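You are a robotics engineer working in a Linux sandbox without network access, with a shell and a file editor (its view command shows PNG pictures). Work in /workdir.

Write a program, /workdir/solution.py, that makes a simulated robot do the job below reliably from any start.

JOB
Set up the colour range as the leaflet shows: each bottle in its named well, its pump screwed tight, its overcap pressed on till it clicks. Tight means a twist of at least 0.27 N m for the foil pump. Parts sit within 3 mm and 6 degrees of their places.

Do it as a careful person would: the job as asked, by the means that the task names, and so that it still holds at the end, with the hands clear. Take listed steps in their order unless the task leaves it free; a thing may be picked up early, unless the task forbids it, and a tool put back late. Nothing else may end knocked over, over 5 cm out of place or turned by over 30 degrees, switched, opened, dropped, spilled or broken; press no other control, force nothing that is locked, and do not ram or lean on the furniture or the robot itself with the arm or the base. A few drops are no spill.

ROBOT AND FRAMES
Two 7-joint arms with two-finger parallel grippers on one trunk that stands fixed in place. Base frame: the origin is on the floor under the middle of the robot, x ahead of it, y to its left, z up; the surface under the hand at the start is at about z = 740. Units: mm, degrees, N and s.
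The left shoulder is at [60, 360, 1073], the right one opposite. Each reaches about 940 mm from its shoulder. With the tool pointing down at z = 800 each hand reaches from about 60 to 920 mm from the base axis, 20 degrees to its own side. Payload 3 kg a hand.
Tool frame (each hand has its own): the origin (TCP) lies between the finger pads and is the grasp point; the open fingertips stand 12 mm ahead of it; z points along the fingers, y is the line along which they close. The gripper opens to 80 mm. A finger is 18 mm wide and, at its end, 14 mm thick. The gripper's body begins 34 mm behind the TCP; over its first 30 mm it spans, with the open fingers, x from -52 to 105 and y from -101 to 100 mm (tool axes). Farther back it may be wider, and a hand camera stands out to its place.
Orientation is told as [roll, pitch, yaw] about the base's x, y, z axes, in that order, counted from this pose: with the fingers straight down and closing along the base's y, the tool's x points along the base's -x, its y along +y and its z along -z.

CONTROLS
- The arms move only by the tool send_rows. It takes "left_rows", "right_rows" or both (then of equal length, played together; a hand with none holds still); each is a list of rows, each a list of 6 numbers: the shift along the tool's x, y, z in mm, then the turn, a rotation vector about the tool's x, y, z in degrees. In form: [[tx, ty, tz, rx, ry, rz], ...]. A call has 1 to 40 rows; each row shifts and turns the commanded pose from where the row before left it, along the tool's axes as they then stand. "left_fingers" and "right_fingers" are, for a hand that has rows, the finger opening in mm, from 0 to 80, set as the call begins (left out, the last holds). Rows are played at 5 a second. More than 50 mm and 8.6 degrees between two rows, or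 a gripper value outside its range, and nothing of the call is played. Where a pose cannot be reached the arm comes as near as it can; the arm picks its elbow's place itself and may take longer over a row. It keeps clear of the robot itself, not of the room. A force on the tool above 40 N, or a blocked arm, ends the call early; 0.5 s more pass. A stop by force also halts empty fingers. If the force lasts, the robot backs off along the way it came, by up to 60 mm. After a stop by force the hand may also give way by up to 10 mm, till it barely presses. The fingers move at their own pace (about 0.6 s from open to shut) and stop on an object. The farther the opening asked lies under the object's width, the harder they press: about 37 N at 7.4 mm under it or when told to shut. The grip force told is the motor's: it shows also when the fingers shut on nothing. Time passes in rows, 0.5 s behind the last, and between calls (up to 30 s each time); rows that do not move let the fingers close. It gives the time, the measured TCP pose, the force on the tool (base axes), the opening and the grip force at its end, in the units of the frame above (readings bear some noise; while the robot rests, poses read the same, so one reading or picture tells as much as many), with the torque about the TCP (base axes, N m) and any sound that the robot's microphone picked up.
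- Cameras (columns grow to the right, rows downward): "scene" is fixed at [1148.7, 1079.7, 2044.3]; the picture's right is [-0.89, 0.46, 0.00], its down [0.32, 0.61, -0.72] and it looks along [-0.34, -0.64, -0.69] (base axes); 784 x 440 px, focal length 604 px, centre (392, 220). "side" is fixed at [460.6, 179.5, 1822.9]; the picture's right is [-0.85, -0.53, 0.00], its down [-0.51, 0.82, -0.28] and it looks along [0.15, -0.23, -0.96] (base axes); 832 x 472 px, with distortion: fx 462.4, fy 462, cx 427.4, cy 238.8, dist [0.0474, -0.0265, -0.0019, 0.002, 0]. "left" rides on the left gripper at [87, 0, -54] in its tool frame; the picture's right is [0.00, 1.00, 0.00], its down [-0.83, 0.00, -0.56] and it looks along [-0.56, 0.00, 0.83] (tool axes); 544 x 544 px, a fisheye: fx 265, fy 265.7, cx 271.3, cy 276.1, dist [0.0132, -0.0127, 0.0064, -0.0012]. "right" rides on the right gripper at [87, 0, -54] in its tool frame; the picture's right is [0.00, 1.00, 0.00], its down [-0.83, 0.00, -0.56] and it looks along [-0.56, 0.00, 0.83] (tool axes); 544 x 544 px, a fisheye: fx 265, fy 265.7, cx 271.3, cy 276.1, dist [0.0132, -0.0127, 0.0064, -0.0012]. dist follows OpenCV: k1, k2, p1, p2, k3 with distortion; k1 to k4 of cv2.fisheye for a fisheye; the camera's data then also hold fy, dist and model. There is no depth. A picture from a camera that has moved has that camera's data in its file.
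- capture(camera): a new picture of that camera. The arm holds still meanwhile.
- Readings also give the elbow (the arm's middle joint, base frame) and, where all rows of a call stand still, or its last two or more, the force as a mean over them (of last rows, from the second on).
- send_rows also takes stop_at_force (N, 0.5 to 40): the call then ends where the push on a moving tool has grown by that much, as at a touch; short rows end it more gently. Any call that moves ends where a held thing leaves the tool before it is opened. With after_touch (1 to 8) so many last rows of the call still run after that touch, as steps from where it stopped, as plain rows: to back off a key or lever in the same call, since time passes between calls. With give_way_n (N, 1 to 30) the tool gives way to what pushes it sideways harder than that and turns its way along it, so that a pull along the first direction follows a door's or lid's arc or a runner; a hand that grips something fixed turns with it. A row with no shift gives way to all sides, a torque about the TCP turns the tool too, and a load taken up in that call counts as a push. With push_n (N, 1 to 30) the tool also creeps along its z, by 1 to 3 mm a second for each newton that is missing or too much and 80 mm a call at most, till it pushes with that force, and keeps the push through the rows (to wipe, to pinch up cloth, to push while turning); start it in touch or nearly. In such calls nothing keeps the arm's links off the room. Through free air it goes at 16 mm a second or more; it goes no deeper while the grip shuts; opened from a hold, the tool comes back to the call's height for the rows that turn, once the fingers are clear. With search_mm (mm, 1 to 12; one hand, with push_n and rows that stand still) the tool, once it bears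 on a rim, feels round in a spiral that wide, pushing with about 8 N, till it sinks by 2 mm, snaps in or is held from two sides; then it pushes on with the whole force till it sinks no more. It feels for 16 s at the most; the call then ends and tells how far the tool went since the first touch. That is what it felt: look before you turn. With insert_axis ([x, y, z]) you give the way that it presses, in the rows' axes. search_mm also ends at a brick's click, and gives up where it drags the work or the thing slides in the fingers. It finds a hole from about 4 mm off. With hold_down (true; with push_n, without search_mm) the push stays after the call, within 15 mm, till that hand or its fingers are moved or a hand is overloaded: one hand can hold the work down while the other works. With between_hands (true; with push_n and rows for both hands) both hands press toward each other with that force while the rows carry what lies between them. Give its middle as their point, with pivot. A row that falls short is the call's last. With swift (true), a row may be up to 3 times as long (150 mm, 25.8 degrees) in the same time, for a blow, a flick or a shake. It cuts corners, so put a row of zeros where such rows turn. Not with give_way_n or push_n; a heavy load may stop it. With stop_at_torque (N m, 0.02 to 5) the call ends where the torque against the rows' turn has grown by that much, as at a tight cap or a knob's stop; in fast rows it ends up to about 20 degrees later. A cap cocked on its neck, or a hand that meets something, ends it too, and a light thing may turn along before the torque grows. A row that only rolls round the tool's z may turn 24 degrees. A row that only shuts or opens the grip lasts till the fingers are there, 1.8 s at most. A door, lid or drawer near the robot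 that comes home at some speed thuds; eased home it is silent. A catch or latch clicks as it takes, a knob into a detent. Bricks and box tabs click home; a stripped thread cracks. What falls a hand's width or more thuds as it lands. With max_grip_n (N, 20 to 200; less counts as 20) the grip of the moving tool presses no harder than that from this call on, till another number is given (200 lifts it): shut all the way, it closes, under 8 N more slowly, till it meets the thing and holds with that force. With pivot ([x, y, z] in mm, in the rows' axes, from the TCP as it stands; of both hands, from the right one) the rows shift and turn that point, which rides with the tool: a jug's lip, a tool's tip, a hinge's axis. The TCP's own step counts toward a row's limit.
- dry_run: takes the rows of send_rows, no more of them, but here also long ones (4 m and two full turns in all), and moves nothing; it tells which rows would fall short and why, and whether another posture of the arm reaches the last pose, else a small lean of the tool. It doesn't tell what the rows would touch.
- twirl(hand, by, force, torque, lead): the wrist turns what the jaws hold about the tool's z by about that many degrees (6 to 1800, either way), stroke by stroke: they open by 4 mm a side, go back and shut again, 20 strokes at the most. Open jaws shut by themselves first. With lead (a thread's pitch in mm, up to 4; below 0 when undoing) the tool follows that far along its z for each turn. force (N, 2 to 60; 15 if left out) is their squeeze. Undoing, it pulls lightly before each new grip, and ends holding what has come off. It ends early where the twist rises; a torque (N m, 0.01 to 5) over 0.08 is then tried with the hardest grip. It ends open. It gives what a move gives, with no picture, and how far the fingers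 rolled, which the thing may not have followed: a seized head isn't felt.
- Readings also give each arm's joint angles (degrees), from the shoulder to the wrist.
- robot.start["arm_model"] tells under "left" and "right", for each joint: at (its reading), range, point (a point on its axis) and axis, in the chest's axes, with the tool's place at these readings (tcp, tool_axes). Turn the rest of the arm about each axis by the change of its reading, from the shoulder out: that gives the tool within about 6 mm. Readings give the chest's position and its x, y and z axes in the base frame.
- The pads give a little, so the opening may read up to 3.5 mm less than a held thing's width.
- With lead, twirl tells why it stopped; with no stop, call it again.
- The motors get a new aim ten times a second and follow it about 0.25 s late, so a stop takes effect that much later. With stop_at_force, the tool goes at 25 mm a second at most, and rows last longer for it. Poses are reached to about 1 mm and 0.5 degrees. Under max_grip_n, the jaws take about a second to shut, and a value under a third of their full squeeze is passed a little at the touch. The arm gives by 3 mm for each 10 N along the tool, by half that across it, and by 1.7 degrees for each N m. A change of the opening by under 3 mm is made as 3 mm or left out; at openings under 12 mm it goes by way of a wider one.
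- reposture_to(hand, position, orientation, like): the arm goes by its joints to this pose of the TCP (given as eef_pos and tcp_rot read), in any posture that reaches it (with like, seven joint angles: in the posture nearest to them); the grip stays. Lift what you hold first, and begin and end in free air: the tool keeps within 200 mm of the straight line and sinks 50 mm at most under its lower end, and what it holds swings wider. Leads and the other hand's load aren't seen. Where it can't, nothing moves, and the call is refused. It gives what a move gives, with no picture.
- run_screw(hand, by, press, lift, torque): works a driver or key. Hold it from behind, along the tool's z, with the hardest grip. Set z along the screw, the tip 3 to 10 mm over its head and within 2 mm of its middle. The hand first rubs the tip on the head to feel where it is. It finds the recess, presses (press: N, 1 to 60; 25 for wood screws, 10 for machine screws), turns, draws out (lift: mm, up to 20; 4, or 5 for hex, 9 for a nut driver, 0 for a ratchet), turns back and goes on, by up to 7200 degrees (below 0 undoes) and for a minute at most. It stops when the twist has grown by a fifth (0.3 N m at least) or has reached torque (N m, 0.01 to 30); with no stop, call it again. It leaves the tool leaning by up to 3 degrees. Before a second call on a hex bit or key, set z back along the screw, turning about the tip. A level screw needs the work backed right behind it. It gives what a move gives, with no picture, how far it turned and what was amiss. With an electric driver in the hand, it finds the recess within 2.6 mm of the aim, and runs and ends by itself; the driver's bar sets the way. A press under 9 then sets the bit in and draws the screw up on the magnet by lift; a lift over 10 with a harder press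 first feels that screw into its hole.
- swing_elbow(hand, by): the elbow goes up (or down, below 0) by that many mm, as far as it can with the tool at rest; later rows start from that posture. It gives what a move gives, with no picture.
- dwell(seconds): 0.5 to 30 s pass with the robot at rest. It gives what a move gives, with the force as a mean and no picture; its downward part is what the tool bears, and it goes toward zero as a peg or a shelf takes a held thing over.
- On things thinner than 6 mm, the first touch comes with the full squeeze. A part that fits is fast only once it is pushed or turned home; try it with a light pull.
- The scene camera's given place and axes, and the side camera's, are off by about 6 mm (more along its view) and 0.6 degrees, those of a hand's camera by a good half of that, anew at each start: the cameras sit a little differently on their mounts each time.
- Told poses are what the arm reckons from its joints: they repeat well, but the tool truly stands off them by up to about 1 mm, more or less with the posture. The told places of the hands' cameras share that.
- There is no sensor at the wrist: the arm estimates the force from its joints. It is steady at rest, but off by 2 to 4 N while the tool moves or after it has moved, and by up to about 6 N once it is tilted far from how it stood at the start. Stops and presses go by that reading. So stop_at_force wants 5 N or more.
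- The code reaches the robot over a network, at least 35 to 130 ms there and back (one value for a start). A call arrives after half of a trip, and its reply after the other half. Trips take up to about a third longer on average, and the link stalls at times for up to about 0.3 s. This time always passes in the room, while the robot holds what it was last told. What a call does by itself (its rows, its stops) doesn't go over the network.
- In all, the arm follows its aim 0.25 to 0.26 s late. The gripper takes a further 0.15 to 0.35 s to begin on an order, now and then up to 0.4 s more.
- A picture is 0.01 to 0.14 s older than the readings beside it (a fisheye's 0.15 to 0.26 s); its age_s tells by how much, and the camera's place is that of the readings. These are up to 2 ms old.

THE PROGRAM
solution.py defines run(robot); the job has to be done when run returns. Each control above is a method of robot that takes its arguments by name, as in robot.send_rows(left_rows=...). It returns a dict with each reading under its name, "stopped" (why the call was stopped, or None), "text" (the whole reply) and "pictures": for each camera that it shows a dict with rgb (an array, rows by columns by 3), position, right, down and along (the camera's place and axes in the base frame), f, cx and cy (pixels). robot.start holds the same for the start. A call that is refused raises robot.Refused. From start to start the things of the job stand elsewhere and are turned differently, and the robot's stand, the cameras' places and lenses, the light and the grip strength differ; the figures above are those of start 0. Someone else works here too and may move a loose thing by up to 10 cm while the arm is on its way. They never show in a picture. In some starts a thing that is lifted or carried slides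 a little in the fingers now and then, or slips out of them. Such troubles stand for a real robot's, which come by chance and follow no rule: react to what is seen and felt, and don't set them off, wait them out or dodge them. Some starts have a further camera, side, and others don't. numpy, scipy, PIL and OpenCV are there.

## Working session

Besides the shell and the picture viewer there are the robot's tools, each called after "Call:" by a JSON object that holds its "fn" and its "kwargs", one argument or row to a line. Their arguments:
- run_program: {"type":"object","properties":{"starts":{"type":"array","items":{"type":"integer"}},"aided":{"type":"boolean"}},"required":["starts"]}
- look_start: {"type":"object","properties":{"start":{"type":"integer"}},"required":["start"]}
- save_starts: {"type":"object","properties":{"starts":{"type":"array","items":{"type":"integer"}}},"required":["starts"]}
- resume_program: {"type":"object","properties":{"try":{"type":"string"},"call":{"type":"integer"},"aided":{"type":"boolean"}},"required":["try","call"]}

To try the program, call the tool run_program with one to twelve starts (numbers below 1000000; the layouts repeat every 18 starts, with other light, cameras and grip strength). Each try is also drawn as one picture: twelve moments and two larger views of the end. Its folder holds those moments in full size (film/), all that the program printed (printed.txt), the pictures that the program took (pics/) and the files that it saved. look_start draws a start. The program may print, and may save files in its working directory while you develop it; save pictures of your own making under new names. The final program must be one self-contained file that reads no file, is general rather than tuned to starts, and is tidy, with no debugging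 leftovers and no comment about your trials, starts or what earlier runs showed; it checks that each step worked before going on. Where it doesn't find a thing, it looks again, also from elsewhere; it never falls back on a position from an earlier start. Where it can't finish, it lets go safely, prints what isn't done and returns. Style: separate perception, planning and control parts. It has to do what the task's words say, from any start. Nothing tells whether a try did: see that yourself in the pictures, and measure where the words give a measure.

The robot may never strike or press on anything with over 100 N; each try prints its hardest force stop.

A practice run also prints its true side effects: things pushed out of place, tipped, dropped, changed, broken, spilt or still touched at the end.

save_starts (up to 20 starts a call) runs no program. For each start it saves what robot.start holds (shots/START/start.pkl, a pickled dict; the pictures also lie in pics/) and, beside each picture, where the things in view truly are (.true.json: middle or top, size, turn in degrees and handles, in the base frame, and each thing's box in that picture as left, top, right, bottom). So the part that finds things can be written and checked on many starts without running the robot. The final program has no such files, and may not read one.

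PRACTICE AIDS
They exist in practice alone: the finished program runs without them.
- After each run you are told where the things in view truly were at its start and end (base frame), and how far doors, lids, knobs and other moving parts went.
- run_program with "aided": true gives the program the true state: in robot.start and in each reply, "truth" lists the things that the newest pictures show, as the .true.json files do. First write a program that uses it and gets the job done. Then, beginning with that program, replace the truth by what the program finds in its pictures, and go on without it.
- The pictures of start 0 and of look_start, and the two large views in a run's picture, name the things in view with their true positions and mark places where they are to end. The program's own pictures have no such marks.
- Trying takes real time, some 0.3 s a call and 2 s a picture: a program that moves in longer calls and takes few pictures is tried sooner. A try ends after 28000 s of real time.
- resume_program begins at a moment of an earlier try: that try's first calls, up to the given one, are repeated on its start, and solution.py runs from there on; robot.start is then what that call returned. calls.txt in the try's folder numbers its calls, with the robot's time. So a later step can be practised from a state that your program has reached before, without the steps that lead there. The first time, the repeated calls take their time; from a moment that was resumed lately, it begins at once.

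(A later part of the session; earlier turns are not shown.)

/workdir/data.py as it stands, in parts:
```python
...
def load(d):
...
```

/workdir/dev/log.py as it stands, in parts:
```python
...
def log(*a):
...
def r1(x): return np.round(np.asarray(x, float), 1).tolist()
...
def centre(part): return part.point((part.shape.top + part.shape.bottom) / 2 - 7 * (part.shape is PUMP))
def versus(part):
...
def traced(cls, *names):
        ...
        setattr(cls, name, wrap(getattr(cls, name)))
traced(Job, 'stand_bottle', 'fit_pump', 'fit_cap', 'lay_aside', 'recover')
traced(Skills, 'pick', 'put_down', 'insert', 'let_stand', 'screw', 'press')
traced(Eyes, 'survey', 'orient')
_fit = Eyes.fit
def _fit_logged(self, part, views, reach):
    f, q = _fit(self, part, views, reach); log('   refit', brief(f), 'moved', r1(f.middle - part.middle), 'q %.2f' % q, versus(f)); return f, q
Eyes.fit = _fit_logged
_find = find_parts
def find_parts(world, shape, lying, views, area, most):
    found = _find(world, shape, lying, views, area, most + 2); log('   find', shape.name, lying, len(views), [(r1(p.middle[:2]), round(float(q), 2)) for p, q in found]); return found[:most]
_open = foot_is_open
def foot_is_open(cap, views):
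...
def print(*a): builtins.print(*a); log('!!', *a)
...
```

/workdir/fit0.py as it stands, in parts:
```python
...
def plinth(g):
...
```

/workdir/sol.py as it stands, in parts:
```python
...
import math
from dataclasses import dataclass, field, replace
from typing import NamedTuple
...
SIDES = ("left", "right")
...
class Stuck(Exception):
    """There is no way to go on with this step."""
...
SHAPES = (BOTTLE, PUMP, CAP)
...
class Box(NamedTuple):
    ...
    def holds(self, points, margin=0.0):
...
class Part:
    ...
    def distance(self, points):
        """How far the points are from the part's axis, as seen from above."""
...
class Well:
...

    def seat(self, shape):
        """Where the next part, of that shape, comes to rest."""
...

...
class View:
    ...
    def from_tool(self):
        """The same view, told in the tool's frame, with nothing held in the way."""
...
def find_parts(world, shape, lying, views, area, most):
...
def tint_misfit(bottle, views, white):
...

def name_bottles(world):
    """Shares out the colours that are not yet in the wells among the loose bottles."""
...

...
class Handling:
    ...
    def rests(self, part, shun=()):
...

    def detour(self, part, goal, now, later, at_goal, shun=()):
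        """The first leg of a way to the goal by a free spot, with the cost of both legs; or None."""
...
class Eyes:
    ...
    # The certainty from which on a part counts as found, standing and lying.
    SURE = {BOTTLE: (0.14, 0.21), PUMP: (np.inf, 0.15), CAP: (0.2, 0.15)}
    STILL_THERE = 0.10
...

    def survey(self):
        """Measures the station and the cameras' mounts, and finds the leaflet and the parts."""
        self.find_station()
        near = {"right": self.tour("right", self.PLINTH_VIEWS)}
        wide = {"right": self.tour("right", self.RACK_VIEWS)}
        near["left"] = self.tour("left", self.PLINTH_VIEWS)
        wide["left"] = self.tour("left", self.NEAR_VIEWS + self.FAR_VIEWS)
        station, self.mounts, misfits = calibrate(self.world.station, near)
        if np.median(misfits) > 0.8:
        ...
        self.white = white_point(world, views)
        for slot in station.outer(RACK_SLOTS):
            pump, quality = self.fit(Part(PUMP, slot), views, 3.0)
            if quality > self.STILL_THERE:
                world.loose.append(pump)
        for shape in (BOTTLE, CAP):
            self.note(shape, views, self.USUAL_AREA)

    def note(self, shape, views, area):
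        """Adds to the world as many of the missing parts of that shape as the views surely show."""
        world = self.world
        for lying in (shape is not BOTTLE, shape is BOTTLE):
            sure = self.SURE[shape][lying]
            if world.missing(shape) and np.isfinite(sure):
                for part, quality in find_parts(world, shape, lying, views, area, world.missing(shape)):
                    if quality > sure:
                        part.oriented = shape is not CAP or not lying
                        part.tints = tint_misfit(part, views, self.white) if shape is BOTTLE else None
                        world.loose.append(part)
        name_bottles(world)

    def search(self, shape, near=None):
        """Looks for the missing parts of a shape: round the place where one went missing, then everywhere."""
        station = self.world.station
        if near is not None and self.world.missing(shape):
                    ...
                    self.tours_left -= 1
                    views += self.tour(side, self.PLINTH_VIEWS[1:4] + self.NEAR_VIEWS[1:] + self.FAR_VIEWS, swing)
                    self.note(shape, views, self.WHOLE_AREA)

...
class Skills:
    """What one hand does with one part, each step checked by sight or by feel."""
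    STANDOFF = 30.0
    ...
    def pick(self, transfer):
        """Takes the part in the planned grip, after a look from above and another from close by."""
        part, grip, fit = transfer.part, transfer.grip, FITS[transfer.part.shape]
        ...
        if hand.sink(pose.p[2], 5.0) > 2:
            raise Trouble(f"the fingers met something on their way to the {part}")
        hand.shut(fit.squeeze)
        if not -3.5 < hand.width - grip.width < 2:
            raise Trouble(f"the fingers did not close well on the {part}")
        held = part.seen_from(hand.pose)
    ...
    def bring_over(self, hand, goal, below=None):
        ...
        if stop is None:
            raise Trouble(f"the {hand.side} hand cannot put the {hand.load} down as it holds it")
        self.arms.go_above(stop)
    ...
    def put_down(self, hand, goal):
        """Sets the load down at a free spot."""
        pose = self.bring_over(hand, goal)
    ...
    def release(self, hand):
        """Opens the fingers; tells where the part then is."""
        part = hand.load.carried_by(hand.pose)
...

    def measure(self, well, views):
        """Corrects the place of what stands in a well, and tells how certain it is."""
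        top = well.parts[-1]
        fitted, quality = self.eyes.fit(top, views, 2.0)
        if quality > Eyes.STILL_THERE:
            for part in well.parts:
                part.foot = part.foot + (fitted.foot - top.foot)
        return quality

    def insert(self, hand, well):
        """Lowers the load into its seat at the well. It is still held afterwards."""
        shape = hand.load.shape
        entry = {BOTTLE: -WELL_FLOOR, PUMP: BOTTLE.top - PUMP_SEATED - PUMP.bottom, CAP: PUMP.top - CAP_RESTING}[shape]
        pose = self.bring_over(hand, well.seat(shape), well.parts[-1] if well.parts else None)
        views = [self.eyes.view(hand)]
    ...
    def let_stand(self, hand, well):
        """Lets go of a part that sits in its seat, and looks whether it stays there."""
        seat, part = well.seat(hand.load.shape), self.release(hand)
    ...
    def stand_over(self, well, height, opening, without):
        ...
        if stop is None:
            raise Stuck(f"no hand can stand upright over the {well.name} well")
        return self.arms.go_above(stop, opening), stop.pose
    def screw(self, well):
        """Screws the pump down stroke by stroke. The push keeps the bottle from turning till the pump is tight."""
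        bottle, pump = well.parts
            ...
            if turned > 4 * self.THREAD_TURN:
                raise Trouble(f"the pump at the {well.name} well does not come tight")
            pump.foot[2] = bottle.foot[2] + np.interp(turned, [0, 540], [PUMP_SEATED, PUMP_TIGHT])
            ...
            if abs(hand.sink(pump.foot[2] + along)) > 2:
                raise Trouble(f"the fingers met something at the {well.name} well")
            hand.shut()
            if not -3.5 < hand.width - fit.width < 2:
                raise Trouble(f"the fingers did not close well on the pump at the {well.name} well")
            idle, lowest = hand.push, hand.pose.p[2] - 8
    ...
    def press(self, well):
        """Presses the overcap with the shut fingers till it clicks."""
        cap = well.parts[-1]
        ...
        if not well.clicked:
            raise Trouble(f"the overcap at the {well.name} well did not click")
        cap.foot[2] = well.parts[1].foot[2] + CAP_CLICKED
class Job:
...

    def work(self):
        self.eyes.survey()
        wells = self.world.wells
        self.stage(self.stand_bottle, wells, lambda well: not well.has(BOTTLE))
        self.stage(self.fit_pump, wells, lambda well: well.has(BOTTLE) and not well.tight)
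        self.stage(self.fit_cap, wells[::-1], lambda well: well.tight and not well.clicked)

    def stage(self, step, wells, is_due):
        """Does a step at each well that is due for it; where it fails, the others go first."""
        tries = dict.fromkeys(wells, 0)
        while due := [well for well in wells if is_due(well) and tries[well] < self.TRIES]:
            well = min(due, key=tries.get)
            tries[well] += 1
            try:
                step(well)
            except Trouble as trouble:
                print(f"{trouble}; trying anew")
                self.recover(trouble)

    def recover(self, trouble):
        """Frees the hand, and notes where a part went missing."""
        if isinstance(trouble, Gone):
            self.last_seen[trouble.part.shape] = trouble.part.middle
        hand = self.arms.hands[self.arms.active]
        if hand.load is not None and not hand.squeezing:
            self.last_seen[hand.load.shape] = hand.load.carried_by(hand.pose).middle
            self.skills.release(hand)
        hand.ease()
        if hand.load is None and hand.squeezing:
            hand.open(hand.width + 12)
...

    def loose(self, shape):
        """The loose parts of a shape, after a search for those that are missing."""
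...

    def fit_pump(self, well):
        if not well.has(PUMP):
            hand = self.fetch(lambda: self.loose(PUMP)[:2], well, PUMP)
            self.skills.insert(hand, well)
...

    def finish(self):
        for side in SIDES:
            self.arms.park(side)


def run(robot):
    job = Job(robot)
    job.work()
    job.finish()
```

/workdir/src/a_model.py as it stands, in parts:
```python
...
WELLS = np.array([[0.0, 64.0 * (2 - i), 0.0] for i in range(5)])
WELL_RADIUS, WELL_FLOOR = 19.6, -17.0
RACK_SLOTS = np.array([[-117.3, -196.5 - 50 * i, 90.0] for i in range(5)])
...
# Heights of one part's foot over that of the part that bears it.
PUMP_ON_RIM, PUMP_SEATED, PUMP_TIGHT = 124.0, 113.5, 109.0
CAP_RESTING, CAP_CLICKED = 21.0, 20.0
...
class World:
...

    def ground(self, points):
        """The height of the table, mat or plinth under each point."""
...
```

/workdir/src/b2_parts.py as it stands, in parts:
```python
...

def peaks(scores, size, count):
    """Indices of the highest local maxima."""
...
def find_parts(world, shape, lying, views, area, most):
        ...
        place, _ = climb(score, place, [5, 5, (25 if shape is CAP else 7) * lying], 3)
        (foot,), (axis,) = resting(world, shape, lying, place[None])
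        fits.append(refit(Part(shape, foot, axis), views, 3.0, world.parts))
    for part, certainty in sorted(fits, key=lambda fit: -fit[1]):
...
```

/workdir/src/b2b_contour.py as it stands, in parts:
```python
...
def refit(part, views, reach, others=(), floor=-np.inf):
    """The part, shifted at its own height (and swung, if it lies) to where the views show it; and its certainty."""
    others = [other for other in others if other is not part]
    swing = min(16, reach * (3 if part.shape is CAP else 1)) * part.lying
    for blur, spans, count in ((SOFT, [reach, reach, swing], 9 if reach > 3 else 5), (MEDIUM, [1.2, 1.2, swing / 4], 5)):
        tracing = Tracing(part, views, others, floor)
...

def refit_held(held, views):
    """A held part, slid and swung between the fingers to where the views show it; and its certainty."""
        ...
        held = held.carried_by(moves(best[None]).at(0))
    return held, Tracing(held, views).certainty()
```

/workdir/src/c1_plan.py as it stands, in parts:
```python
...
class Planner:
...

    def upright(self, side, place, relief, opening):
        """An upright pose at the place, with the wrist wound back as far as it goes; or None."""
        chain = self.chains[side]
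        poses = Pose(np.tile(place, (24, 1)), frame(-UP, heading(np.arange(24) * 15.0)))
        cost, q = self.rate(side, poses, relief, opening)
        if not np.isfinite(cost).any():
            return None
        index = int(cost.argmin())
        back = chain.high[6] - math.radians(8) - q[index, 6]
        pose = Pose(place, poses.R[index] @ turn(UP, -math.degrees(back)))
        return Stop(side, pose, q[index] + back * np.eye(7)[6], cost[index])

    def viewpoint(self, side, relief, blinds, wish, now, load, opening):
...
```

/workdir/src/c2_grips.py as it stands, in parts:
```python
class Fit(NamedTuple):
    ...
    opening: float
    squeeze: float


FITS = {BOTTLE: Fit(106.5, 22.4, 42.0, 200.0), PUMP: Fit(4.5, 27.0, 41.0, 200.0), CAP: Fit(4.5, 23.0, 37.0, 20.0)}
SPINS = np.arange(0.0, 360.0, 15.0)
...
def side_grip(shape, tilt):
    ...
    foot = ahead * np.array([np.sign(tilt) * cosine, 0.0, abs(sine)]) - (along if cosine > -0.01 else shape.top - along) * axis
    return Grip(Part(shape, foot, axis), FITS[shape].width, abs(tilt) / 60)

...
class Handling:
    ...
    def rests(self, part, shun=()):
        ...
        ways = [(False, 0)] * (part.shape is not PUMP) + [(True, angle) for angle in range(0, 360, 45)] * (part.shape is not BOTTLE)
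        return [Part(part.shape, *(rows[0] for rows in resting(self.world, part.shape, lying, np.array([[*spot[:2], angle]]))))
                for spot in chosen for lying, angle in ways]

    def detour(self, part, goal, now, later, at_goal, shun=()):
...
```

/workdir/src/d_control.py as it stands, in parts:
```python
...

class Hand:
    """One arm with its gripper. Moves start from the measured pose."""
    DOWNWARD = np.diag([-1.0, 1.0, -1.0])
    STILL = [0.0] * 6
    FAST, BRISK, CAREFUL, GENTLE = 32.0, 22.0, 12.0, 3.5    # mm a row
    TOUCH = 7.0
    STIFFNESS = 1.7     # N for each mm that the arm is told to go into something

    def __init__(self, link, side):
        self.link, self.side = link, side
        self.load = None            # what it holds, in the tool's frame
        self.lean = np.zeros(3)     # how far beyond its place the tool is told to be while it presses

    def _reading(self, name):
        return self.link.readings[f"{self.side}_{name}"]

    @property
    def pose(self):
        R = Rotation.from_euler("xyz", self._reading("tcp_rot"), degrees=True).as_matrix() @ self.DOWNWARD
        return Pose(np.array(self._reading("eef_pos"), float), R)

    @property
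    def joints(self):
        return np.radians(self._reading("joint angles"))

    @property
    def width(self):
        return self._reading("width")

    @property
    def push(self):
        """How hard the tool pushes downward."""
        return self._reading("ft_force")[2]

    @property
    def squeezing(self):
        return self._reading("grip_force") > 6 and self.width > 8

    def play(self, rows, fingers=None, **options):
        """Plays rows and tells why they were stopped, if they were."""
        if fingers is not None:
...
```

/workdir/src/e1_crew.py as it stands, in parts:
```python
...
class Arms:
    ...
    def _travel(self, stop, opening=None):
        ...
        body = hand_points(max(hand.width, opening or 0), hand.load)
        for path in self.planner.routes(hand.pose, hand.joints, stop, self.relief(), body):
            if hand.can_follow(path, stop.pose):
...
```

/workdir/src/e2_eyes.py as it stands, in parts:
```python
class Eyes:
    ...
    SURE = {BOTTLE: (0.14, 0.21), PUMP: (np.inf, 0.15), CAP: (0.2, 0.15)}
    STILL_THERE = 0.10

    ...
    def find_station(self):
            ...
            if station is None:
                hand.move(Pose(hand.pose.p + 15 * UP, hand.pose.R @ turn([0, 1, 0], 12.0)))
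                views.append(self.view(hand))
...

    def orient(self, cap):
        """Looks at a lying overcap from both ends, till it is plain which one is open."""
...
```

View /workdir/v/a.png

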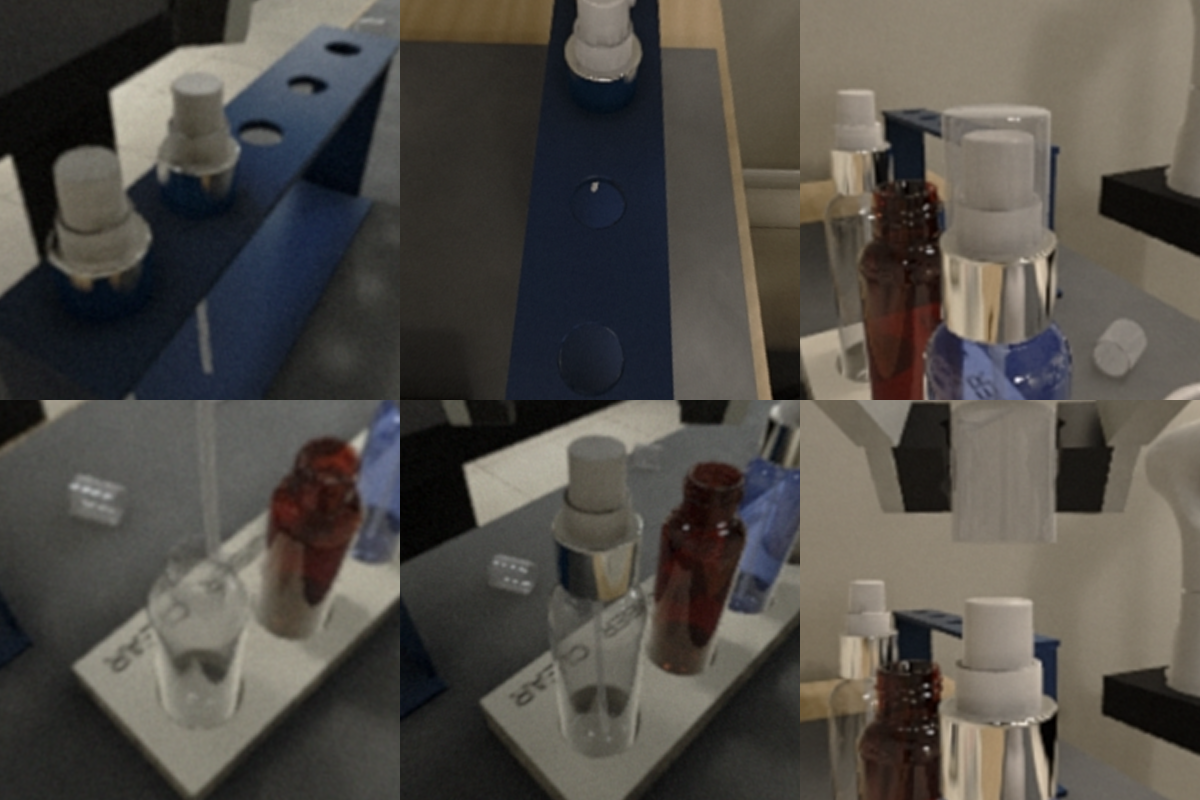

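```bash
cd /workdir; cp -r src src_v1; python - <<'EOF'
import re
def sub(path, old, new, count=1):
    s = open(path).read(); assert old in s, (path, old[:60]); open(path, 'w').write(s.replace(old, new, count))
def between(path, start, end, new):
    s = open(path).read(); i = s.index(start); j = s.index(end, i) if end else len(s); open(path, 'w').write(s[:i] + new + s[j:])

# ---- control
between('src/d_control.py', 'class Hand:', None, '''class Hand:
    """One arm with its gripper. It keeps count of its aim, the pose that the rows build on."""
    DOWNWARD = np.diag([-1.0, 1.0, -1.0])
    STILL = [0.0] * 6
    FAST, BRISK, CAREFUL, GENTLE = 32.0, 22.0, 12.0, 4.0    # mm a row
    TOUCH = 7.0
    STIFFNESS = 1.9     # N for each mm that the aim lies within something

    def __init__(self, link, side):
        self.link, self.side = link, side
        self.load = None    # what it holds, in the tool's frame
        self.aim = self.pose
        self.pressing = False

    def _reading(self, name):
        return self.link.readings[f"{self.side}_{name}"]

    @property
    def pose(self):
        R = Rotation.from_euler("xyz", self._reading("tcp_rot"), degrees=True).as_matrix() @ self.DOWNWARD
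        return Pose(np.array(self._reading("eef_pos"), float), R)

    @property
    def joints(self):
        return np.radians(self._reading("joint angles"))

    @property
    def width(self):
        return self._reading("width")

    @property
    def push(self):
        """How hard the tool pushes downward."""
        return self._reading("ft_force")[2]

    @property
    def squeezing(self):
        return self._reading("grip_force") > 6 and self.width > 8

    def play(self, rows, fingers=None, **options):
        """Plays rows and tells why they were stopped, if they were."""
        if fingers is not None:
            options[f"{self.side}_fingers"] = float(fingers)
        for first in range(0, len(rows), 40):
            some = rows[first:first + 40]
            stopped = self.link.call("send_rows", **{f"{self.side}_rows": some}, **options)["stopped"]
            self._move_aim(some, stopped)
            self.check_hold()
            if stopped:
                return stopped
        return None

    def _move_aim(self, rows, stopped):
        """The aim follows the rows. A stop sets it to the tool's pose, and in free air it drifts toward that."""
        (p, R), pose = self.aim, self.pose
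        for row in rows:
            p, R = p + R @ row[:3], R @ Rotation.from_rotvec(row[3:], degrees=True).as_matrix()
        share = 1.0 if stopped else 0.0 if self.pressing else 0.3 if np.linalg.norm(pose.p - p) < 6 else 1.0
        self.aim = Pose(p + share * (pose.p - p), Slerp([0, 1], Rotation.from_matrix([R, pose.R]))(share).as_matrix())

    def check_hold(self):
        if self.load is not None and not self.squeezing:
            raise Trouble(f"the {self.load} slipped out of the {self.side} hand")

    def rest(self, seconds=0.5):
        self.link.call("dwell", seconds=seconds)
        self.check_hold()

    def picture(self):
        """A picture of the hand's camera, taken at rest."""
        self.rest()
        return self.link.robot.capture(camera=self.side)["pictures"][self.side]

    def follow(self, path, step, fingers=None):
        """Goes along a path through free air."""
        stopped = self.play(rows_along(path, step), fingers)
        if stopped or np.linalg.norm(self.pose.p - path.p[-1]) > 8:
            raise Trouble(f"the {self.side} arm did not get through: {stopped}")

    def move(self, pose, step=CAREFUL, fingers=None):
        self.follow(line(self.aim, pose), step, fingers)

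    def can_follow(self, path, last):
        keep = np.unique(np.linspace(0, len(path.p) - 1, 30).round().astype(int))
        rows = rows_through(np.vstack([self.aim.p, path.p[keep], last.p]),
                            Rotation.from_matrix([self.aim.R, *path.R[keep], last.R]))
        return "fall short" not in self.link.robot.dry_run(**{f"{self.side}_rows": rows})["text"]

    def travel(self, path, fingers=None):
        """Straight up to the path's start, and along it."""
        if path.p[0, 2] - self.aim.p[2] > 1:
            self.move(path.at(0), self.BRISK)
        onward = Pose(np.vstack([self.aim.p, path.p[1:]]), np.vstack([self.aim.R[None], path.R[1:]]))
        self.follow(onward, self.FAST, fingers)

    def reposture(self, pose, q):
        angles = Rotation.from_matrix(pose.R @ self.DOWNWARD).as_euler("xyz", degrees=True)
        self.link.call("reposture_to", hand=self.side, position=pose.p.tolist(), orientation=angles.tolist(),
                       like=np.degrees(q).tolist())
        self.aim = self.pose
        self.check_hold()

    def shift(self, by, step=GENTLE, wait=0, **options):
        """Shifts the aim by a vector of the base frame, whatever the tool meets."""
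        return self.play(rows_along(line(self.aim, self.aim.shifted(by)), step) + [self.STILL] * wait, **options)

    def sink(self, point):
        """Goes down to a point, or till it touches; tells how far above the point it stays."""
        self.pressing = True
        for _ in range(5):
            before = self.pose.p[2]
            stopped = self.shift(point - self.aim.p, 5.0, wait=1, stop_at_force=self.TOUCH)
            short = self.pose.p[2] - point[2]
            if not stopped or short < 4.5 or before - self.pose.p[2] < 1:
                break
        self.ease()
        return short

    def ease(self):
        """Stops pressing."""
        lean = self.pose.p[2] - self.aim.p[2]
        if self.pressing and lean > 1.5:
            self.shift(lean * UP, 6.0)
        self.pressing = False

    def shut(self, *limits):
        """Closes the fingers, with each of the limits to their squeeze in turn."""
        for limit in limits:
            self.play([self.STILL] * 4, fingers=0, max_grip_n=limit)

    def open(self, opening):
        self.load = None
        self.play([self.STILL] * 4, fingers=opening)

    def bear_down(self, spot, push, lowest):
        """Presses downward till the force reads that much, and keeps the tool over the spot meanwhile."""
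        self.pressing = True
        for _ in range(7):
            lack, aside = push - self.push, (spot - self.pose.p) * [1, 1, 0]
            if -3 < lack < 1.5 and np.linalg.norm(aside) < 1.8:
                return
            if self.pose.p[2] < lowest or self.pose.p[2] - self.aim.p[2] > 32:
                raise Trouble(f"the {self.side} hand finds nothing firm to press on")
            self.shift(0.8 * aside - np.clip(lack / self.STIFFNESS, -4, 9) * UP, wait=1)

    def roll(self, angle, step, lead=0.0, **options):
        """Rolls the tool clockwise round its own axis, and advances it by the lead for each turn."""
        count = math.ceil(abs(angle) / step)
        return self.play([[0, 0, lead * angle / count / 360, 0, 0, angle / count]] * count, **options)

    def rub(self, pivot, swing, radius):
        """Presses lightly and spirals outward, swinging to and fro round the pivot so that friction drags nothing along.

        Tells how far the tool sank meanwhile.
        """
        height, (low, high) = self.pose.p[2], swing
        self.pressing = True
        self.shift((height - 3.2 - self.aim.p[2]) * UP)
        upright = angle_between(self.aim.R[:, 2], -UP) < 2
        travelled = np.arange(41) * (18.0 if upright else 8.0) + high - 2 * low
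        R = turn(-self.aim.R[:, 2] if upright else UP, low + np.abs(travelled % (2 * (high - low)) - (high - low)))
        out = radius * np.sqrt(np.linspace(0, 1, 41))
        places = pivot + R @ (self.aim.p - pivot) + out[:, None] * heading(out / radius * 950)
        self.play(rows_through(places, Rotation.from_matrix(R @ self.aim.R)))
        self.ease()
        return height - self.pose.p[2]
''')

# ---- planning
sub('src/c1_plan.py', '''    def upright(self, side, place, relief, opening):
        """An upright pose at the place, with the wrist wound back as far as it goes; or None."""
        chain = self.chains[side]
        poses = Pose(np.tile(place, (24, 1)), frame(-UP, heading(np.arange(24) * 15.0)))
        cost, q = self.rate(side, poses, relief, opening)
        if not np.isfinite(cost).any():
            return None
        index = int(cost.argmin())
        back = chain.high[6] - math.radians(8) - q[index, 6]
        pose = Pose(place, poses.R[index] @ turn(UP, -math.degrees(back)))
        return Stop(side, pose, q[index] + back * np.eye(7)[6], cost[index])
''', '''    def upright(self, side, place, relief, opening, now):
        """The best upright pose at the place, or None."""
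        poses = Pose(np.tile(place, (24, 1)), frame(-UP, heading(np.arange(24) * 15.0)))
        return self.best(side, poses, relief, opening, now)

    def wound_back(self, stop):
        """The same stop, with the wrist rolled counterclockwise as far as it goes."""
        back = self.chains[stop.side].high[6] - math.radians(8) - stop.q[6]
        return stop._replace(pose=Pose(stop.pose.p, stop.pose.R @ turn(UP, -math.degrees(back))),
                             q=stop.q + back * np.eye(7)[6])

    def swing(self, side, pose, now, pivot, relief, opening):
        """How far the hand can swing each way round an upright axis through the pivot."""
        chain, angles = self.chains[side], np.arange(-110.0, 111.0, 5.0)
        poses = Pose(pivot + turn(UP, angles) @ (pose.p - pivot), turn(UP, angles) @ pose.R)
        q, reached = chain.solve(poses, now + np.outer(np.radians(angles) * -pose.R[2, 2], np.eye(7)[6]))
        free = reached & (np.abs(q - now)[:, :6].max(1) < 0.45) & (relief.gap(chain.limb_points(q), LIMB) >= 0) & \\
            (relief.gap(poses.outer(hand_points(opening)), NEAR) >= 0)
        return (min(-5.0, angles[~free & (angles < 0)].max(initial=-115) + 5),
                max(5.0, angles[~free & (angles > 0)].min(initial=115) - 5))
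''')
sub('src/c2_grips.py', '''    squeeze: float


FITS = {BOTTLE: Fit(106.5, 22.4, 42.0, 200.0), PUMP: Fit(4.5, 27.0, 41.0, 200.0), CAP: Fit(4.5, 23.0, 37.0, 20.0)}''',
'''    squeezes: tuple     # gently first, so that the part finds its place between them


FITS = {BOTTLE: Fit(106.5, 22.4, 42.0, (20.0, 200.0)), PUMP: Fit(4.5, 27.0, 41.0, (20.0, 200.0)),
        CAP: Fit(4.5, 23.0, 37.0, (20.0,))}''')
sub('src/c2_grips.py', "FITS[shape].width, abs(tilt) / 60)", "FITS[shape].width, abs(tilt) / 60 + 2.0 * (shape is PUMP and tilt != 0))")
sub('src/c2_grips.py', '''        return [Part(part.shape, *(rows[0] for rows in resting(self.world, part.shape, lying, np.array([[*spot[:2], angle]]))))
                for spot in chosen for lying, angle in ways]
''', '''        rests = [at_rest(self.world, part.shape, lying, [*spot[:2], angle]) for spot in chosen for lying, angle in ways]
        return rests + [Part(PUMP, slot) for slot in self.world.free_slots() if part.shape is PUMP]
''')
sub('src/a_model.py', '''    def ground(self, points):''', '''    def free_slots(self):
        """The holes of the rack in which no pump is known to hang."""
        return [slot for slot in self.station.outer(RACK_SLOTS)
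                if all(np.linalg.norm(pump.foot - slot) > 20 for pump in self.all_loose(PUMP))]

    def ground(self, points):''')
sub('src/a_model.py', "WELL_RADIUS, WELL_FLOOR = 19.6, -17.0", "WELL_RADIUS, WELL_FLOOR, WELL_PLAY = 19.6, -17.0, 2.5")
sub('src/a_model.py', "PUMP_ON_RIM, PUMP_SEATED, PUMP_TIGHT = 124.0, 113.5, 109.0", "PUMP_SEATED, PUMP_TIGHT = 113.5, 109.0")

# ---- perception
sub('src/b2_parts.py', '''def peaks(scores''', '''def at_rest(world, shape, lying, place):
    (foot,), (axis,) = resting(world, shape, lying, np.array([place], float))
    return Part(shape, foot, axis)


def peaks(scores''')
sub('src/b2_parts.py', '''        (foot,), (axis,) = resting(world, shape, lying, place[None])
        fits.append(refit(Part(shape, foot, axis), views, 3.0, world.parts))''',
'''        fits.append(refit(at_rest(world, shape, lying, place), views, 3.0, world.parts))''')
sub('src/b2b_contour.py', '''def refit_held(''', '''def refit_stack(well, views, others, floor):
    """How far what stands in a well is to be shifted, as the views show it; and then the certainty of its top part."""
    tracings = [Tracing(part, views, others, floor) for part in well.parts]
    shares = np.array([tracing.weights.sum() for tracing in tracings])

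    def score(shifts, blur):
        moves = moves_about(well.floor, shifts, UP, np.zeros(len(shifts)))
        astray = np.linalg.norm(well.parts[0].foot + shifts - well.floor, axis=1) - WELL_PLAY
        return shares @ [tracing.score(moves, blur) for tracing in tracings] / shares.sum() - \\
            0.005 * dot(shifts, shifts) - np.maximum(astray, 0)

    shift, _ = climb(lambda shifts: score(shifts, SOFT), [0, 0, 0], [3.5, 3.5, 0], 1, 9)
    shift, _ = climb(lambda shifts: score(shifts, MEDIUM), shift, [1, 1, 0], 3)
    top = well.parts[-1]
    rest = [other for other in others if other is not top]
    return shift, Tracing(replace(top, foot=top.foot + shift), views, rest, floor).certainty()


def refit_held(''')
sub('src/b2b_contour.py', '''to where the views show it; and its certainty."""
    views = [view.from_tool() for view in views]
    sideways = np.array([0.0, 1.0, 0.0])
''', '''to where the views show it; and the certainty gained by that."""
    views = [view.from_tool() for view in views]
    sideways, before = np.array([0.0, 1.0, 0.0]), Tracing(held, views).certainty()
''')
sub('src/b2b_contour.py', "    return held, Tracing(held, views).certainty()", "    return held, Tracing(held, views).certainty() - before")
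sub('src/e2_eyes.py', '''    def orient(self, cap):''', '''    def measure(self, well, views):
        """Corrects the place of what stands in a well, and tells whether its top part is to be seen there."""
        shift, certainty = refit_stack(well, views, self.world.parts, self.world.station.p[2] - 1)
        for part in well.parts:
            part.foot = part.foot + shift
        return certainty > self.STILL_THERE or (len(well.parts) == 1 and well.name == "clear")

    def check_grip(self, hand, views):
        """Corrects where the load sits in the fingers, if the views plainly show that it slid."""
        held, gain = refit_held(hand.load, views)
        if gain > self.SLID:
            hand.load.move_to(held)

    def orient(self, cap):''')
sub('src/e2_eyes.py', "    STILL_THERE = 0.10", "    STILL_THERE, SLID = 0.10, 0.09")
sub('src/e2_eyes.py', "hand.move(Pose(hand.pose.p + 15 * UP, hand.pose.R @ turn([0, 1, 0], 12.0)))", "hand.move(Pose(hand.aim.p + 15 * UP, hand.aim.R @ turn([0, 1, 0], 12.0)))")
sub('src/e1_crew.py', "self.planner.routes(hand.pose, hand.joints", "self.planner.routes(hand.aim, hand.joints")
EOF
cat > src/e3_skills.py <<'EOF'


class Skills:
    """What one hand does with one part, each step checked by sight or by feel."""
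    STANDOFF = 30.0
    # How far above its seat each part first meets what it goes into or onto.
    ENTRY = {BOTTLE: -WELL_FLOOR, PUMP: BOTTLE.top - PUMP_SEATED - PUMP.bottom, CAP: PUMP.top - CAP_RESTING}
    # Where else to try, in mm from the aim, when a part catches there.
    OFFSETS = np.vstack([np.zeros(3), 2.5 * heading(np.arange(0.0, 360, 90)), 5.0 * heading(np.arange(45.0, 405, 60))])
    SCREW_PUSH, CAP_PUSH = 32.0, 32.0
    THREAD_LEAD, THREAD_TURN, TIGHT_TWIST = 3.0, 540.0, 0.3

    def __init__(self, arms, eyes):
        self.arms, self.eyes = arms, eyes

    @property
    def world(self):
        return self.arms.world

    def pick(self, transfer):
        """Takes the part in the planned grip, after a look from above and another from close by."""
        part, grip, fit = transfer.part, transfer.grip, FITS[transfer.part.shape]
        hand = self.arms.go_above(transfer.pick, fit.opening)
        self.eyes.confirm(part, [self.eyes.view(hand)])
        hand.move(aligned(transfer.pick.pose, grip.held, part).raised(self.STANDOFF))
        self.eyes.confirm(part, [self.eyes.view(hand)], 3.0)
        pose = aligned(transfer.pick.pose, grip.held, part)
        hand.move(pose.raised(self.STANDOFF - 4))
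        if hand.sink(pose.p) > 2:
            raise Trouble(f"the fingers met something on their way to the {part}")
        hand.shut(*fit.squeezes)
        if not -3.5 < hand.width - grip.width < 2:
            raise Trouble(f"the fingers did not close well on the {part}")
        held = part.seen_from(hand.pose)
        if abs(grip.held.axis[1]) < 0.5:
            held.foot, held.axis = held.foot * [1, 0, 1], unit(held.axis * [1, 0, 1])
        self.world.loose.remove(part)
        self.world.carried.append(held)
        hand.load = held
        hand.move(hand.aim.raised(20 - part.shape.bottom * (not part.lying)))
        return hand

    def bring_over(self, hand, goal, height, well=None):
        """Carries the load to that height over its goal, with a look at how it sits in the fingers. Tells the views."""
        relief = self.arms.relief(without=well.parts[1:] if well else [])
        stop = Handling(self.arms.planner, self.world).put(hand.side, hand.load, goal, relief, hand.joints)
        if stop is None:
            raise Trouble(f"the {hand.side} hand cannot put the {hand.load} down as it holds it")
        self.arms.go_above(stop)
        views = [self.eyes.view(hand)]
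        self.eyes.check_grip(hand, views)
        hand.move(aligned(stop.pose, hand.load, goal).raised(height))
        return views + [self.eyes.view(hand)]

    def put_down(self, hand, goal):
        """Sets the load down at a free spot."""
        self.bring_over(hand, goal, 15 - goal.shape.bottom * (not goal.lying))
        if hand.sink(aligned(hand.aim, hand.load, goal).p - 4 * UP) > 16:
            raise Trouble(f"something is in the way of the {hand.load}")
        part = self.release(hand)
        part.move_to(goal)
        self.world.loose.append(part)
        self.leave(hand)

    def release(self, hand):
        """Opens the fingers; tells where the part then is."""
        part = hand.load.carried_by(hand.pose)
        hand.open(FITS[part.shape].opening)
        self.world.carried.clear()
        return part

    def leave(self, hand):
        hand.move(hand.aim.raised(45))

    def lower(self, hand, seat, offset=0.0):
        """Lowers the load toward its seat till it touches; tells how far above the seat it stays."""
        return hand.sink(aligned(hand.aim, hand.load, seat).p + offset - 3 * UP) - 3

    def insert(self, hand, well):
        """Brings the load down into its seat at the well. It is still held afterwards."""
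        shape = hand.load.shape
        short = self.ENTRY[shape] + 9
        views = self.bring_over(hand, well.seat(shape), short + 3, well)
        if well.parts:
            self.check_well(well, views)
        for offset in self.OFFSETS:
            hand.move(aligned(hand.aim, hand.load, well.seat(shape)).shifted(offset).raised(short))
            short = self.lower(hand, well.seat(shape), offset)
            if short < self.ENTRY[shape] - 6:
                return None if shape is BOTTLE else self.work_in(hand, well, short)
            short += 3
            hand.shift(3 * UP)
        raise Trouble(f"the {hand.load} does not find its way in at the {well.name} well")

    def work_in(self, hand, well, short):
        """Works a pump or an overcap over the close-fitting rim that it rests on."""
        shape = hand.load.shape
        for radius in (2.2, 3.2, 2.6, 3.6, 2.2, 3.2, 4.0, None):
            if short < 4:
                return
            if radius is None:
                raise Trouble(f"the {hand.load} does not go home at the {well.name} well")
            pivot = hand.load.carried_by(hand.aim).foot
            swing = self.arms.planner.swing(hand.side, hand.aim, hand.joints, pivot, self.arms.relief(well.parts), hand.width)
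            if hand.rub(pivot, swing, radius) < 1.5:
                hand.shift(3 * UP)
                self.eyes.measure(well, [self.eyes.view(hand)])
                hand.move(aligned(hand.aim, hand.load, well.seat(shape)).raised(short + 2))
            short = self.lower(hand, well.seat(shape))

    def check_well(self, well, views):
        """Measures what stands in a well. If its top part is not there, that counts as missing."""
        if not self.eyes.measure(well, views):
            well.tight &= len(well.parts) > 2
            raise Gone(well.parts.pop())

    def let_stand(self, hand, well):
        """Lets go of a part that sits in its seat, and looks whether it stays there."""
        seat, part = well.seat(hand.load.shape), self.release(hand)
        part.move_to(seat)
        well.parts.append(part)
        self.leave(hand)
        self.check_well(well, [self.eyes.view(hand)])

    def upright_stop(self, well, height, opening):
        """Where the hand that can best do so stands upright at that height over a well."""
        relief, place = self.arms.relief(well.parts[1:]), well.parts[-1].foot * [1, 1, 0] + height * UP
        stops = [self.arms.planner.upright(hand.side, place, relief, opening, hand.joints) for hand in self.arms.hands.values()]
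        stop = min(filter(None, stops), key=lambda stop: stop.cost + 2.5 * (stop.side != self.arms.active), default=None)
        if stop is None:
            raise Trouble(f"no hand can stand upright over the {well.name} well")
        return stop

    def screw(self, well):
        """Screws the pump down stroke by stroke. The push keeps the bottle from turning till the pump is tight."""
        pump, fit = well.parts[1], FITS[PUMP]
        along = side_grip(PUMP, 0).held.foot[2]
        stop = self.arms.planner.wound_back(self.upright_stop(well, pump.foot[2] + along, fit.opening))
        hand = self.arms.go_above(stop, fit.opening)
        self.check_well(well, [self.eyes.view(hand)])
        hand.move(Pose(pump.point(along + 20), stop.pose.R))
        stroke = math.degrees(hand.joints[6] - self.arms.planner.chains[hand.side].low[6]) - 5
        for count in range(8):
            if abs(hand.sink(pump.point(along))) > 2:
                raise Trouble(f"the fingers met something at the {well.name} well")
            hand.shut(*fit.squeezes)
            if not -3.5 < hand.width - fit.width < 2:
                raise Trouble(f"the fingers did not close well on the pump at the {well.name} well")
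            self.twist(hand, well, stroke, trying=(count + 0.2) * stroke > self.THREAD_TURN)
            hand.open(fit.opening)
            pump.foot[2] = max(pump.foot[2] - self.THREAD_LEAD * stroke / 360, well.floor[2] + PUMP_TIGHT)
            if well.tight:
                pump.foot[2] = well.floor[2] + PUMP_TIGHT
                self.leave(hand)
                return self.check_well(well, [self.eyes.view(hand)])
            hand.roll(-stroke, 20)
            hand.move(Pose(pump.point(along + 2), stop.pose.R))
        raise Trouble(f"the pump at the {well.name} well does not come tight")

    def twist(self, hand, well, stroke, trying):
        """One stroke with the gripped pump. If it is to be tried, it counts as tight where the twist rises far enough."""
        push, lowest = hand.push + self.SCREW_PUSH, hand.pose.p[2] - 8
        if trying:
            hand.bear_down(well.floor, push, lowest)
            well.tight = "torque" in (hand.roll(40, 5, stop_at_torque=self.TIGHT_TWIST) or "")
            stroke = 80 if well.tight else stroke - 40
        for _ in range(2):
            hand.bear_down(well.floor, push, lowest)
            hand.roll(stroke / 2, 8 if well.tight else 15, self.THREAD_LEAD * (not trying))
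        hand.ease()
        hand.move(Pose(well.floor * [1, 1, 0] + (hand.pose.p[2] + 0.5) * UP, frame(-UP, hand.aim.R[:, 0])), Hand.GENTLE)
        for part in well.parts:
            part.foot[:2] = well.floor[:2]

    def press(self, well):
        """Presses the overcap with the shut fingers till it clicks."""
        cap = well.parts[-1]
        stop = self.upright_stop(well, cap.foot[2] + CAP.top + FINGER_AHEAD, 0.0)
        hand = self.arms.go_above(stop, 0.0)
        hand.move(stop.pose.raised(10))
        idle, snaps = hand.push, self.arms.link.snaps
        short = hand.sink(stop.pose.p - 3 * UP)
        if short < 1.2:
            raise Gone(well.parts.pop())
        if short > 7:
            raise Trouble(f"the overcap at the {well.name} well stands too high")
        for share in (0.5, 0.75, 1.0):
            if self.arms.link.snaps == snaps:
                hand.bear_down(cap.foot, idle + share * self.CAP_PUSH, stop.pose.p[2] - 6)
        hand.ease()
        well.clicked = self.arms.link.snaps > snaps
        self.leave(hand)
        if not well.clicked:
            raise Trouble(f"the overcap at the {well.name} well did not click")
        cap.foot[2] = well.parts[1].foot[2] + CAP_CLICKED
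EOF
```

```text
(no output)
```

```bash
cd /workdir; python - <<'EOF'
def sub(path, old, new, count=1):
    s = open(path).read(); assert old in s, (path, old[:60]); open(path, 'w').write(s.replace(old, new, count))
def between(path, start, end, new):
    s = open(path).read(); i = s.index(start); j = s.index(end, i) if end else len(s); open(path, 'w').write(s[:i] + new + s[j:])
J = 'src/e4_job.py'
between(J, '    def work(self):', '    def loose(self', '''    def work(self):
        """All bottles first, then all pumps, then all overcaps. Where a step fails, the other wells go first."""
        self.eyes.get_bearings()
        steps = {BOTTLE: self.stand_bottle, PUMP: self.fit_pump, CAP: self.fit_cap}
        tries = Counter()
        while due := [well for well in self.world.wells if well.due and tries[well, well.due] < self.TRIES]:
            well = min(due, key=lambda well: (SHAPES.index(well.due), tries[well, well.due]))
            tries[well, well.due] += 1
            try:
                self.free_hand()
                steps[well.due](well)
            except Trouble as trouble:
                print(f"{trouble}; trying anew")
                if isinstance(trouble, Gone):
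                    self.last_seen[trouble.part.shape] = trouble.part.middle

    def free_hand(self):
        """After a step that broke off: the hand lets go of what it only grips, and sets down what it carries."""
        hand = self.arms.hands[self.arms.active]
        if hand.load is not None and not hand.squeezing:
            self.last_seen[hand.load.shape] = self.skills.release(hand).middle
        hand.ease()
        if hand.load is not None:
            self.arms.rise(hand)
            self.skills.put_down(hand, self.handling.refuge(hand.side, hand.load, hand.pose, hand.joints, self.arms.relief()))
        elif hand.squeezing:
            hand.open(hand.width + 12)

''')
between(J, '    def finish(self):', None, '''    def finish(self):
        """Lets go, takes both hands out of the way, and tells what is left undone."""
        if self.world is None:
            print("Not done: nothing was set up.")
            return
        for _ in range(3):
            try:
                self.free_hand()
                for side in SIDES:
                    self.arms.park(side)
                break
            except Trouble as trouble:
                print(trouble)
        lacks = {BOTTLE: "no bottle", PUMP: "no tight pump", CAP: "no clicked overcap"}
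        undone = [f"the {well.name} well has {lacks[well.due]}" for well in self.world.wells if well.due]
        print(f"Not done: {'; '.join(undone)}." if undone else "The colour range is set up.")


def run(robot):
    job = Job(robot)
    try:
        job.work()
    except (Stuck, Trouble) as trouble:
        print(f"Cannot go on: {trouble}")
    job.finish()
''')
sub('src/a_model.py', "from dataclasses import", "from collections import Counter\nfrom dataclasses import")
sub('src/a_model.py', '''    def seat(self, shape):''', '''    @property
    def due(self):
        """The shape that is to be worked on next, or None."""
        return BOTTLE if not self.parts else PUMP if not self.tight else CAP if not self.clicked else None

    def seat(self, shape):''')
sub('src/c2_grips.py', '''    def detour(self''', '''    def refuge(self, side, held, pose, now, relief):
        """The rest, upright if it can be, at which a hand best sets down what it holds."""
        stops = [(self.put(side, held, rest, relief, now), rest) for rest in self.rests(held.carried_by(pose))]
        costs = [(stop.cost + 8.0 * rest.lying, index) for index, (stop, rest) in enumerate(stops) if stop]
        if not costs:
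            raise Trouble(f"there is no free spot for the {held}")
        return stops[min(costs)[1]][1]

    def detour(self''')
E = 'src/e2_eyes.py'
sub(E, '''    def survey(self):
        """Measures the station and the cameras' mounts, and finds the leaflet and the parts."""
        self.find_station()
        near = {"right": self.tour("right", self.PLINTH_VIEWS)}
        wide = {"right": self.tour("right", self.RACK_VIEWS)}
        near["left"] = self.tour("left", self.PLINTH_VIEWS)
''', '''    def get_bearings(self):
        """Surveys the table; if that fails, again from other sides."""
        self.find_station()
        for swing in (0, 20, -20):
            try:
                return self.survey(swing)
            except Trouble as trouble:
                print(f"{trouble}; looking anew")
        raise Stuck("the table cannot be made out")

    def survey(self, swing):
        """Measures the station and the cameras' mounts, and finds the leaflet and the parts."""
        near = {"right": self.tour("right", self.PLINTH_VIEWS, swing)}
        wide = {"right": self.tour("right", self.RACK_VIEWS, swing)}
        near["left"] = self.tour("left", self.PLINTH_VIEWS, swing)
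''')
sub(E, 'self.NEAR_VIEWS + self.FAR_VIEWS)\n        station', 'self.NEAR_VIEWS + self.FAR_VIEWS, swing)\n        station')
sub(E, '''        for slot in station.outer(RACK_SLOTS):
            pump, quality = self.fit(Part(PUMP, slot), views, 3.0)
            if quality > self.STILL_THERE:
                world.loose.append(pump)
        for shape in (BOTTLE, CAP):
''', '''        for shape in SHAPES:
''')
between(E, '        world = self.world\n        for lying in (shape is not BOTTLE', '        name_bottles(world)', '''        world = self.world
        for lying in (shape is CAP, shape is not CAP):
            if not world.missing(shape):
                break
            if shape is PUMP and not lying:
                found = sorted((self.fit(Part(PUMP, slot), views, 3.0) for slot in world.free_slots()), key=lambda fit: -fit[1])
            else:
                found = find_parts(world, shape, lying, views, area, world.missing(shape))
            for part, certainty in found:
                if certainty > self.SURE[shape][lying] and world.missing(shape):
                    part.oriented = shape is not CAP or not lying
                    part.tints = tint_misfit(part, views, self.white) if shape is BOTTLE else None
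                    world.loose.append(part)
''')
sub(E, "PUMP: (np.inf, 0.15)", "PUMP: (0.14, 0.2)")
sub(E, "self.NEAR_VIEWS[1:] + self.FAR_VIEWS, swing)\n                    self.note", "self.RACK_VIEWS + self.FAR_VIEWS, swing)\n                    self.note")
sub(J, "self.loose(PUMP)[:2]", "self.nearest_pumps")
sub(J, "lambda: self.nearest_pumps", "self.next_pumps")
sub(J, "    def fit_pump(self, well):", '''    def next_pumps(self):
        """A pump that lies about, before those that hang nearest to the plinth."""
        return sorted(self.loose(PUMP), key=lambda pump: (not pump.lying, pump.distance(self.world.station.p)))[:2]

    def fit_pump(self, well):''')
L = 'dev/log.py'
sub(L, "'lay_aside', 'recover')", "'lay_aside')")
sub(L, "'let_stand', 'screw'", "'work_in', 'let_stand', 'screw'")
sub(L, "traced(Eyes, 'survey', 'orient')", '''traced(Eyes, 'survey', 'orient')
_stack = refit_stack
def refit_stack(well, views, others, floor):
    s, q = _stack(well, views, others, floor); b = well.parts[0]
    log('   stack', well.name, len(well.parts), 'moved', r1(s[:2]), 'q %.2f' % q, versus(replace(b, foot=b.foot + s))); return s, q
_held = refit_held
def refit_held(held, views):
    h, g = _held(held, views); tool = views[-1].tool
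    log('   held', held.shape.name, 'gain %.2f' % g, 'moved', r1(centre(h) - centre(held)), 'swung %.1f' % angle_between(h.axis, held.axis), 'before', versus(held.carried_by(tool)), 'after', versus(h.carried_by(tool))[:28]); return h, g''')
EOF
sed -n '125,187p' src/b1_view.py; cat src/b3_leaflet.py; python build.py dev/log.py; python -m pyflakes sol.py
```

```text
        matches = [ndimage.maximum_filter(np.where(np.abs(m) <= 1, m, 0), 3).clip(0) for m in matches]
        score = ndimage.gaussian_filter(sum(match ** 3 for match in matches), 1.0)
        row, column = np.unravel_index(score.argmax(), score.shape)
        if score[row, column] > best:
            best = score[row, column]
            station = Pose(plane[row + pattern.shape[0] // 2, column + pattern.shape[1] // 2], turn(UP, yaw))
    return station if best > 0.3 else None


def plinth_edges():
    """Points on the edges of the plinth's top, with the direction in which it turns dark."""
    circle = heading(np.arange(0, 360, 15))
    points, darker = [well + WELL_RADIUS * circle for well in WELLS], [-circle] * len(WELLS)
    for a, b in zip(PLINTH.corners, np.roll(PLINTH.corners, -1, 0)):
        share = np.linspace(0.06, 0.94, int(np.linalg.norm(b - a) / 12))[:, None]
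        points.append(a + share * (b - a))
        darker.append(np.tile(np.cross(unit(b - a), UP), (len(share), 1)))
    return np.vstack(points), np.vstack(darker)


def find_steps(view, pose, points, darker, reach):
    """Near each point of an edge, the place in the picture where it turns dark most sharply."""
    pixels = view.project(points, pose)
    along = unit(view.project(points + 0.5 * np.cross(darker, UP), pose) - pixels)
    normal = along[:, ::-1] * [1, -1]
    normal *= np.sign(dot(view.project(points + 0.5 * darker, pose) - pixels, normal))[:, None]
    offsets = np.arange(-reach - 1, reach + 1.01, 0.5)
    profile = view.sample(view.grey(), pixels[:, None] + normal[:, None] * offsets[:, None])
    fall = profile[:, :-2] - profile[:, 2:]
    peak, each = fall[:, 1:-1].argmax(1) + 1, np.arange(len(points))
    before, at, after = fall[each, peak - 1], fall[each, peak], fall[each, peak + 1]
    fine = np.clip(0.5 * (before - after) / np.minimum(before - 2 * at + after, -1e-6), -1, 1)
    return pixels + normal * (offsets[peak + 1] + 0.5 * fine)[:, None], normal, (at > 4) & view.sees(pixels)


def calibrate(station, views):
    """Fits the station's pose and each hand camera's mount to the views ({side: views}) of the plinth.

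    Returns the station, the mounts' errors, and each view's misfit in pixels.
    """
    points, darker = plinth_edges()
    shots = [(4 + 6 * i, view) for i, side in enumerate(views) for view in views[side]]
    x = np.r_[station.p, bearing(station.R[:, 0]), np.zeros(6 * len(views))]
    spread = np.tile([3, 3, 5, 0.4, 0.4, 0.4], len(views))

    def misfits(x):
        edges = Pose(x[:3], turn(UP, x[3])).outer(points)
        return [dot(view.project(edges, view.mounted(x[at:at + 6])) - found, normal)[seen]
                for (at, view), (found, normal, seen) in zip(shots, steps)]

    for reach in (14, 10, 6, 3, 2, 2):
        pose = Pose(x[:3], turn(UP, x[3]))
        steps = [find_steps(view, view.mounted(x[at:at + 6]), pose.outer(points), darker @ pose.R.T, reach)
                 for at, view in shots]
        # The views tell the height only weakly: where they agree with the table's known height, it is kept.
        free = np.ones(len(x))
        if reach <= 2 and abs(x[2] - PLINTH_HEIGHT) < 4:
            x[2], free[2] = PLINTH_HEIGHT, 0
        x = x + free * least_squares(
            lambda step: np.concatenate(misfits(x + free * step) + [0.5 * (x + step)[4:] / spread]), 0 * x,
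            loss="soft_l1" if reach > 3 else "cauchy", f_scale=0.5).x
    mounts = {side: x[4 + 6 * i:10 + 6 * i] for i, side in enumerate(views)}
    return Pose(x[:3], turn(UP, x[3])), mounts, [np.median(np.abs(m)) if len(m) > 30 else np.inf for m in misfits(x)]


def locate_leaflet(station, views):
    """The pose of the middle of the leaflet's lower edge (x points away behind it), or None."""
    rise = np.array([math.sin(math.radians(LEAFLET_LEAN)), 0, math.cos(math.radians(LEAFLET_LEAN))])
    sideways = np.array([0.0, 1.0, 0.0])
    width, height = np.linspace(-0.46, 0.46, 9) * LEAFLET_WIDTH, np.linspace(0.05, 0.95, 8) * LEAFLET_HEIGHT
    points = np.vstack([np.outer(width, sideways) + up * rise for up in (0, LEAFLET_HEIGHT)] +
                       [np.outer(height, rise) + side * LEAFLET_WIDTH / 2 * sideways for side in (1, -1)])
    tangents = np.vstack([np.tile(sideways, (2 * len(width), 1)), np.tile(rise, (2 * len(height), 1))])

    def poses(x):
        return Pose(station.outer(np.c_[x[:, :2], np.full(len(x), TABLE.top + LEAFLET_LEDGE)]), station.R @ turn(UP, x[:, 2]))

    def score(x):
        at = poses(x)
        edge, along = at.outer(points), tangents @ np.swapaxes(at.R, 1, 2)
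        supports = [view.support(edge, along, SOFT) for view in views]
        return sum((s.clip(0) * seen).sum(1) for s, seen in supports) / (sum(seen.sum(1) for _, seen in supports) + 40)

    coarse = grid(np.arange(100, 300, 5), np.arange(-200, 200, 6), np.arange(-24, 25, 2))
    scores = np.concatenate([score(block) for block in np.array_split(coarse, 12)])
    best, quality = max((climb(score, x, [5, 5, 2], 3) for x in coarse[np.argsort(-scores)[:12]]), key=lambda fit: fit[1])
    return poses(best[None]).at(0) if quality > 0.35 else None
2191 lines
python3.13: No module named pyflakes
```

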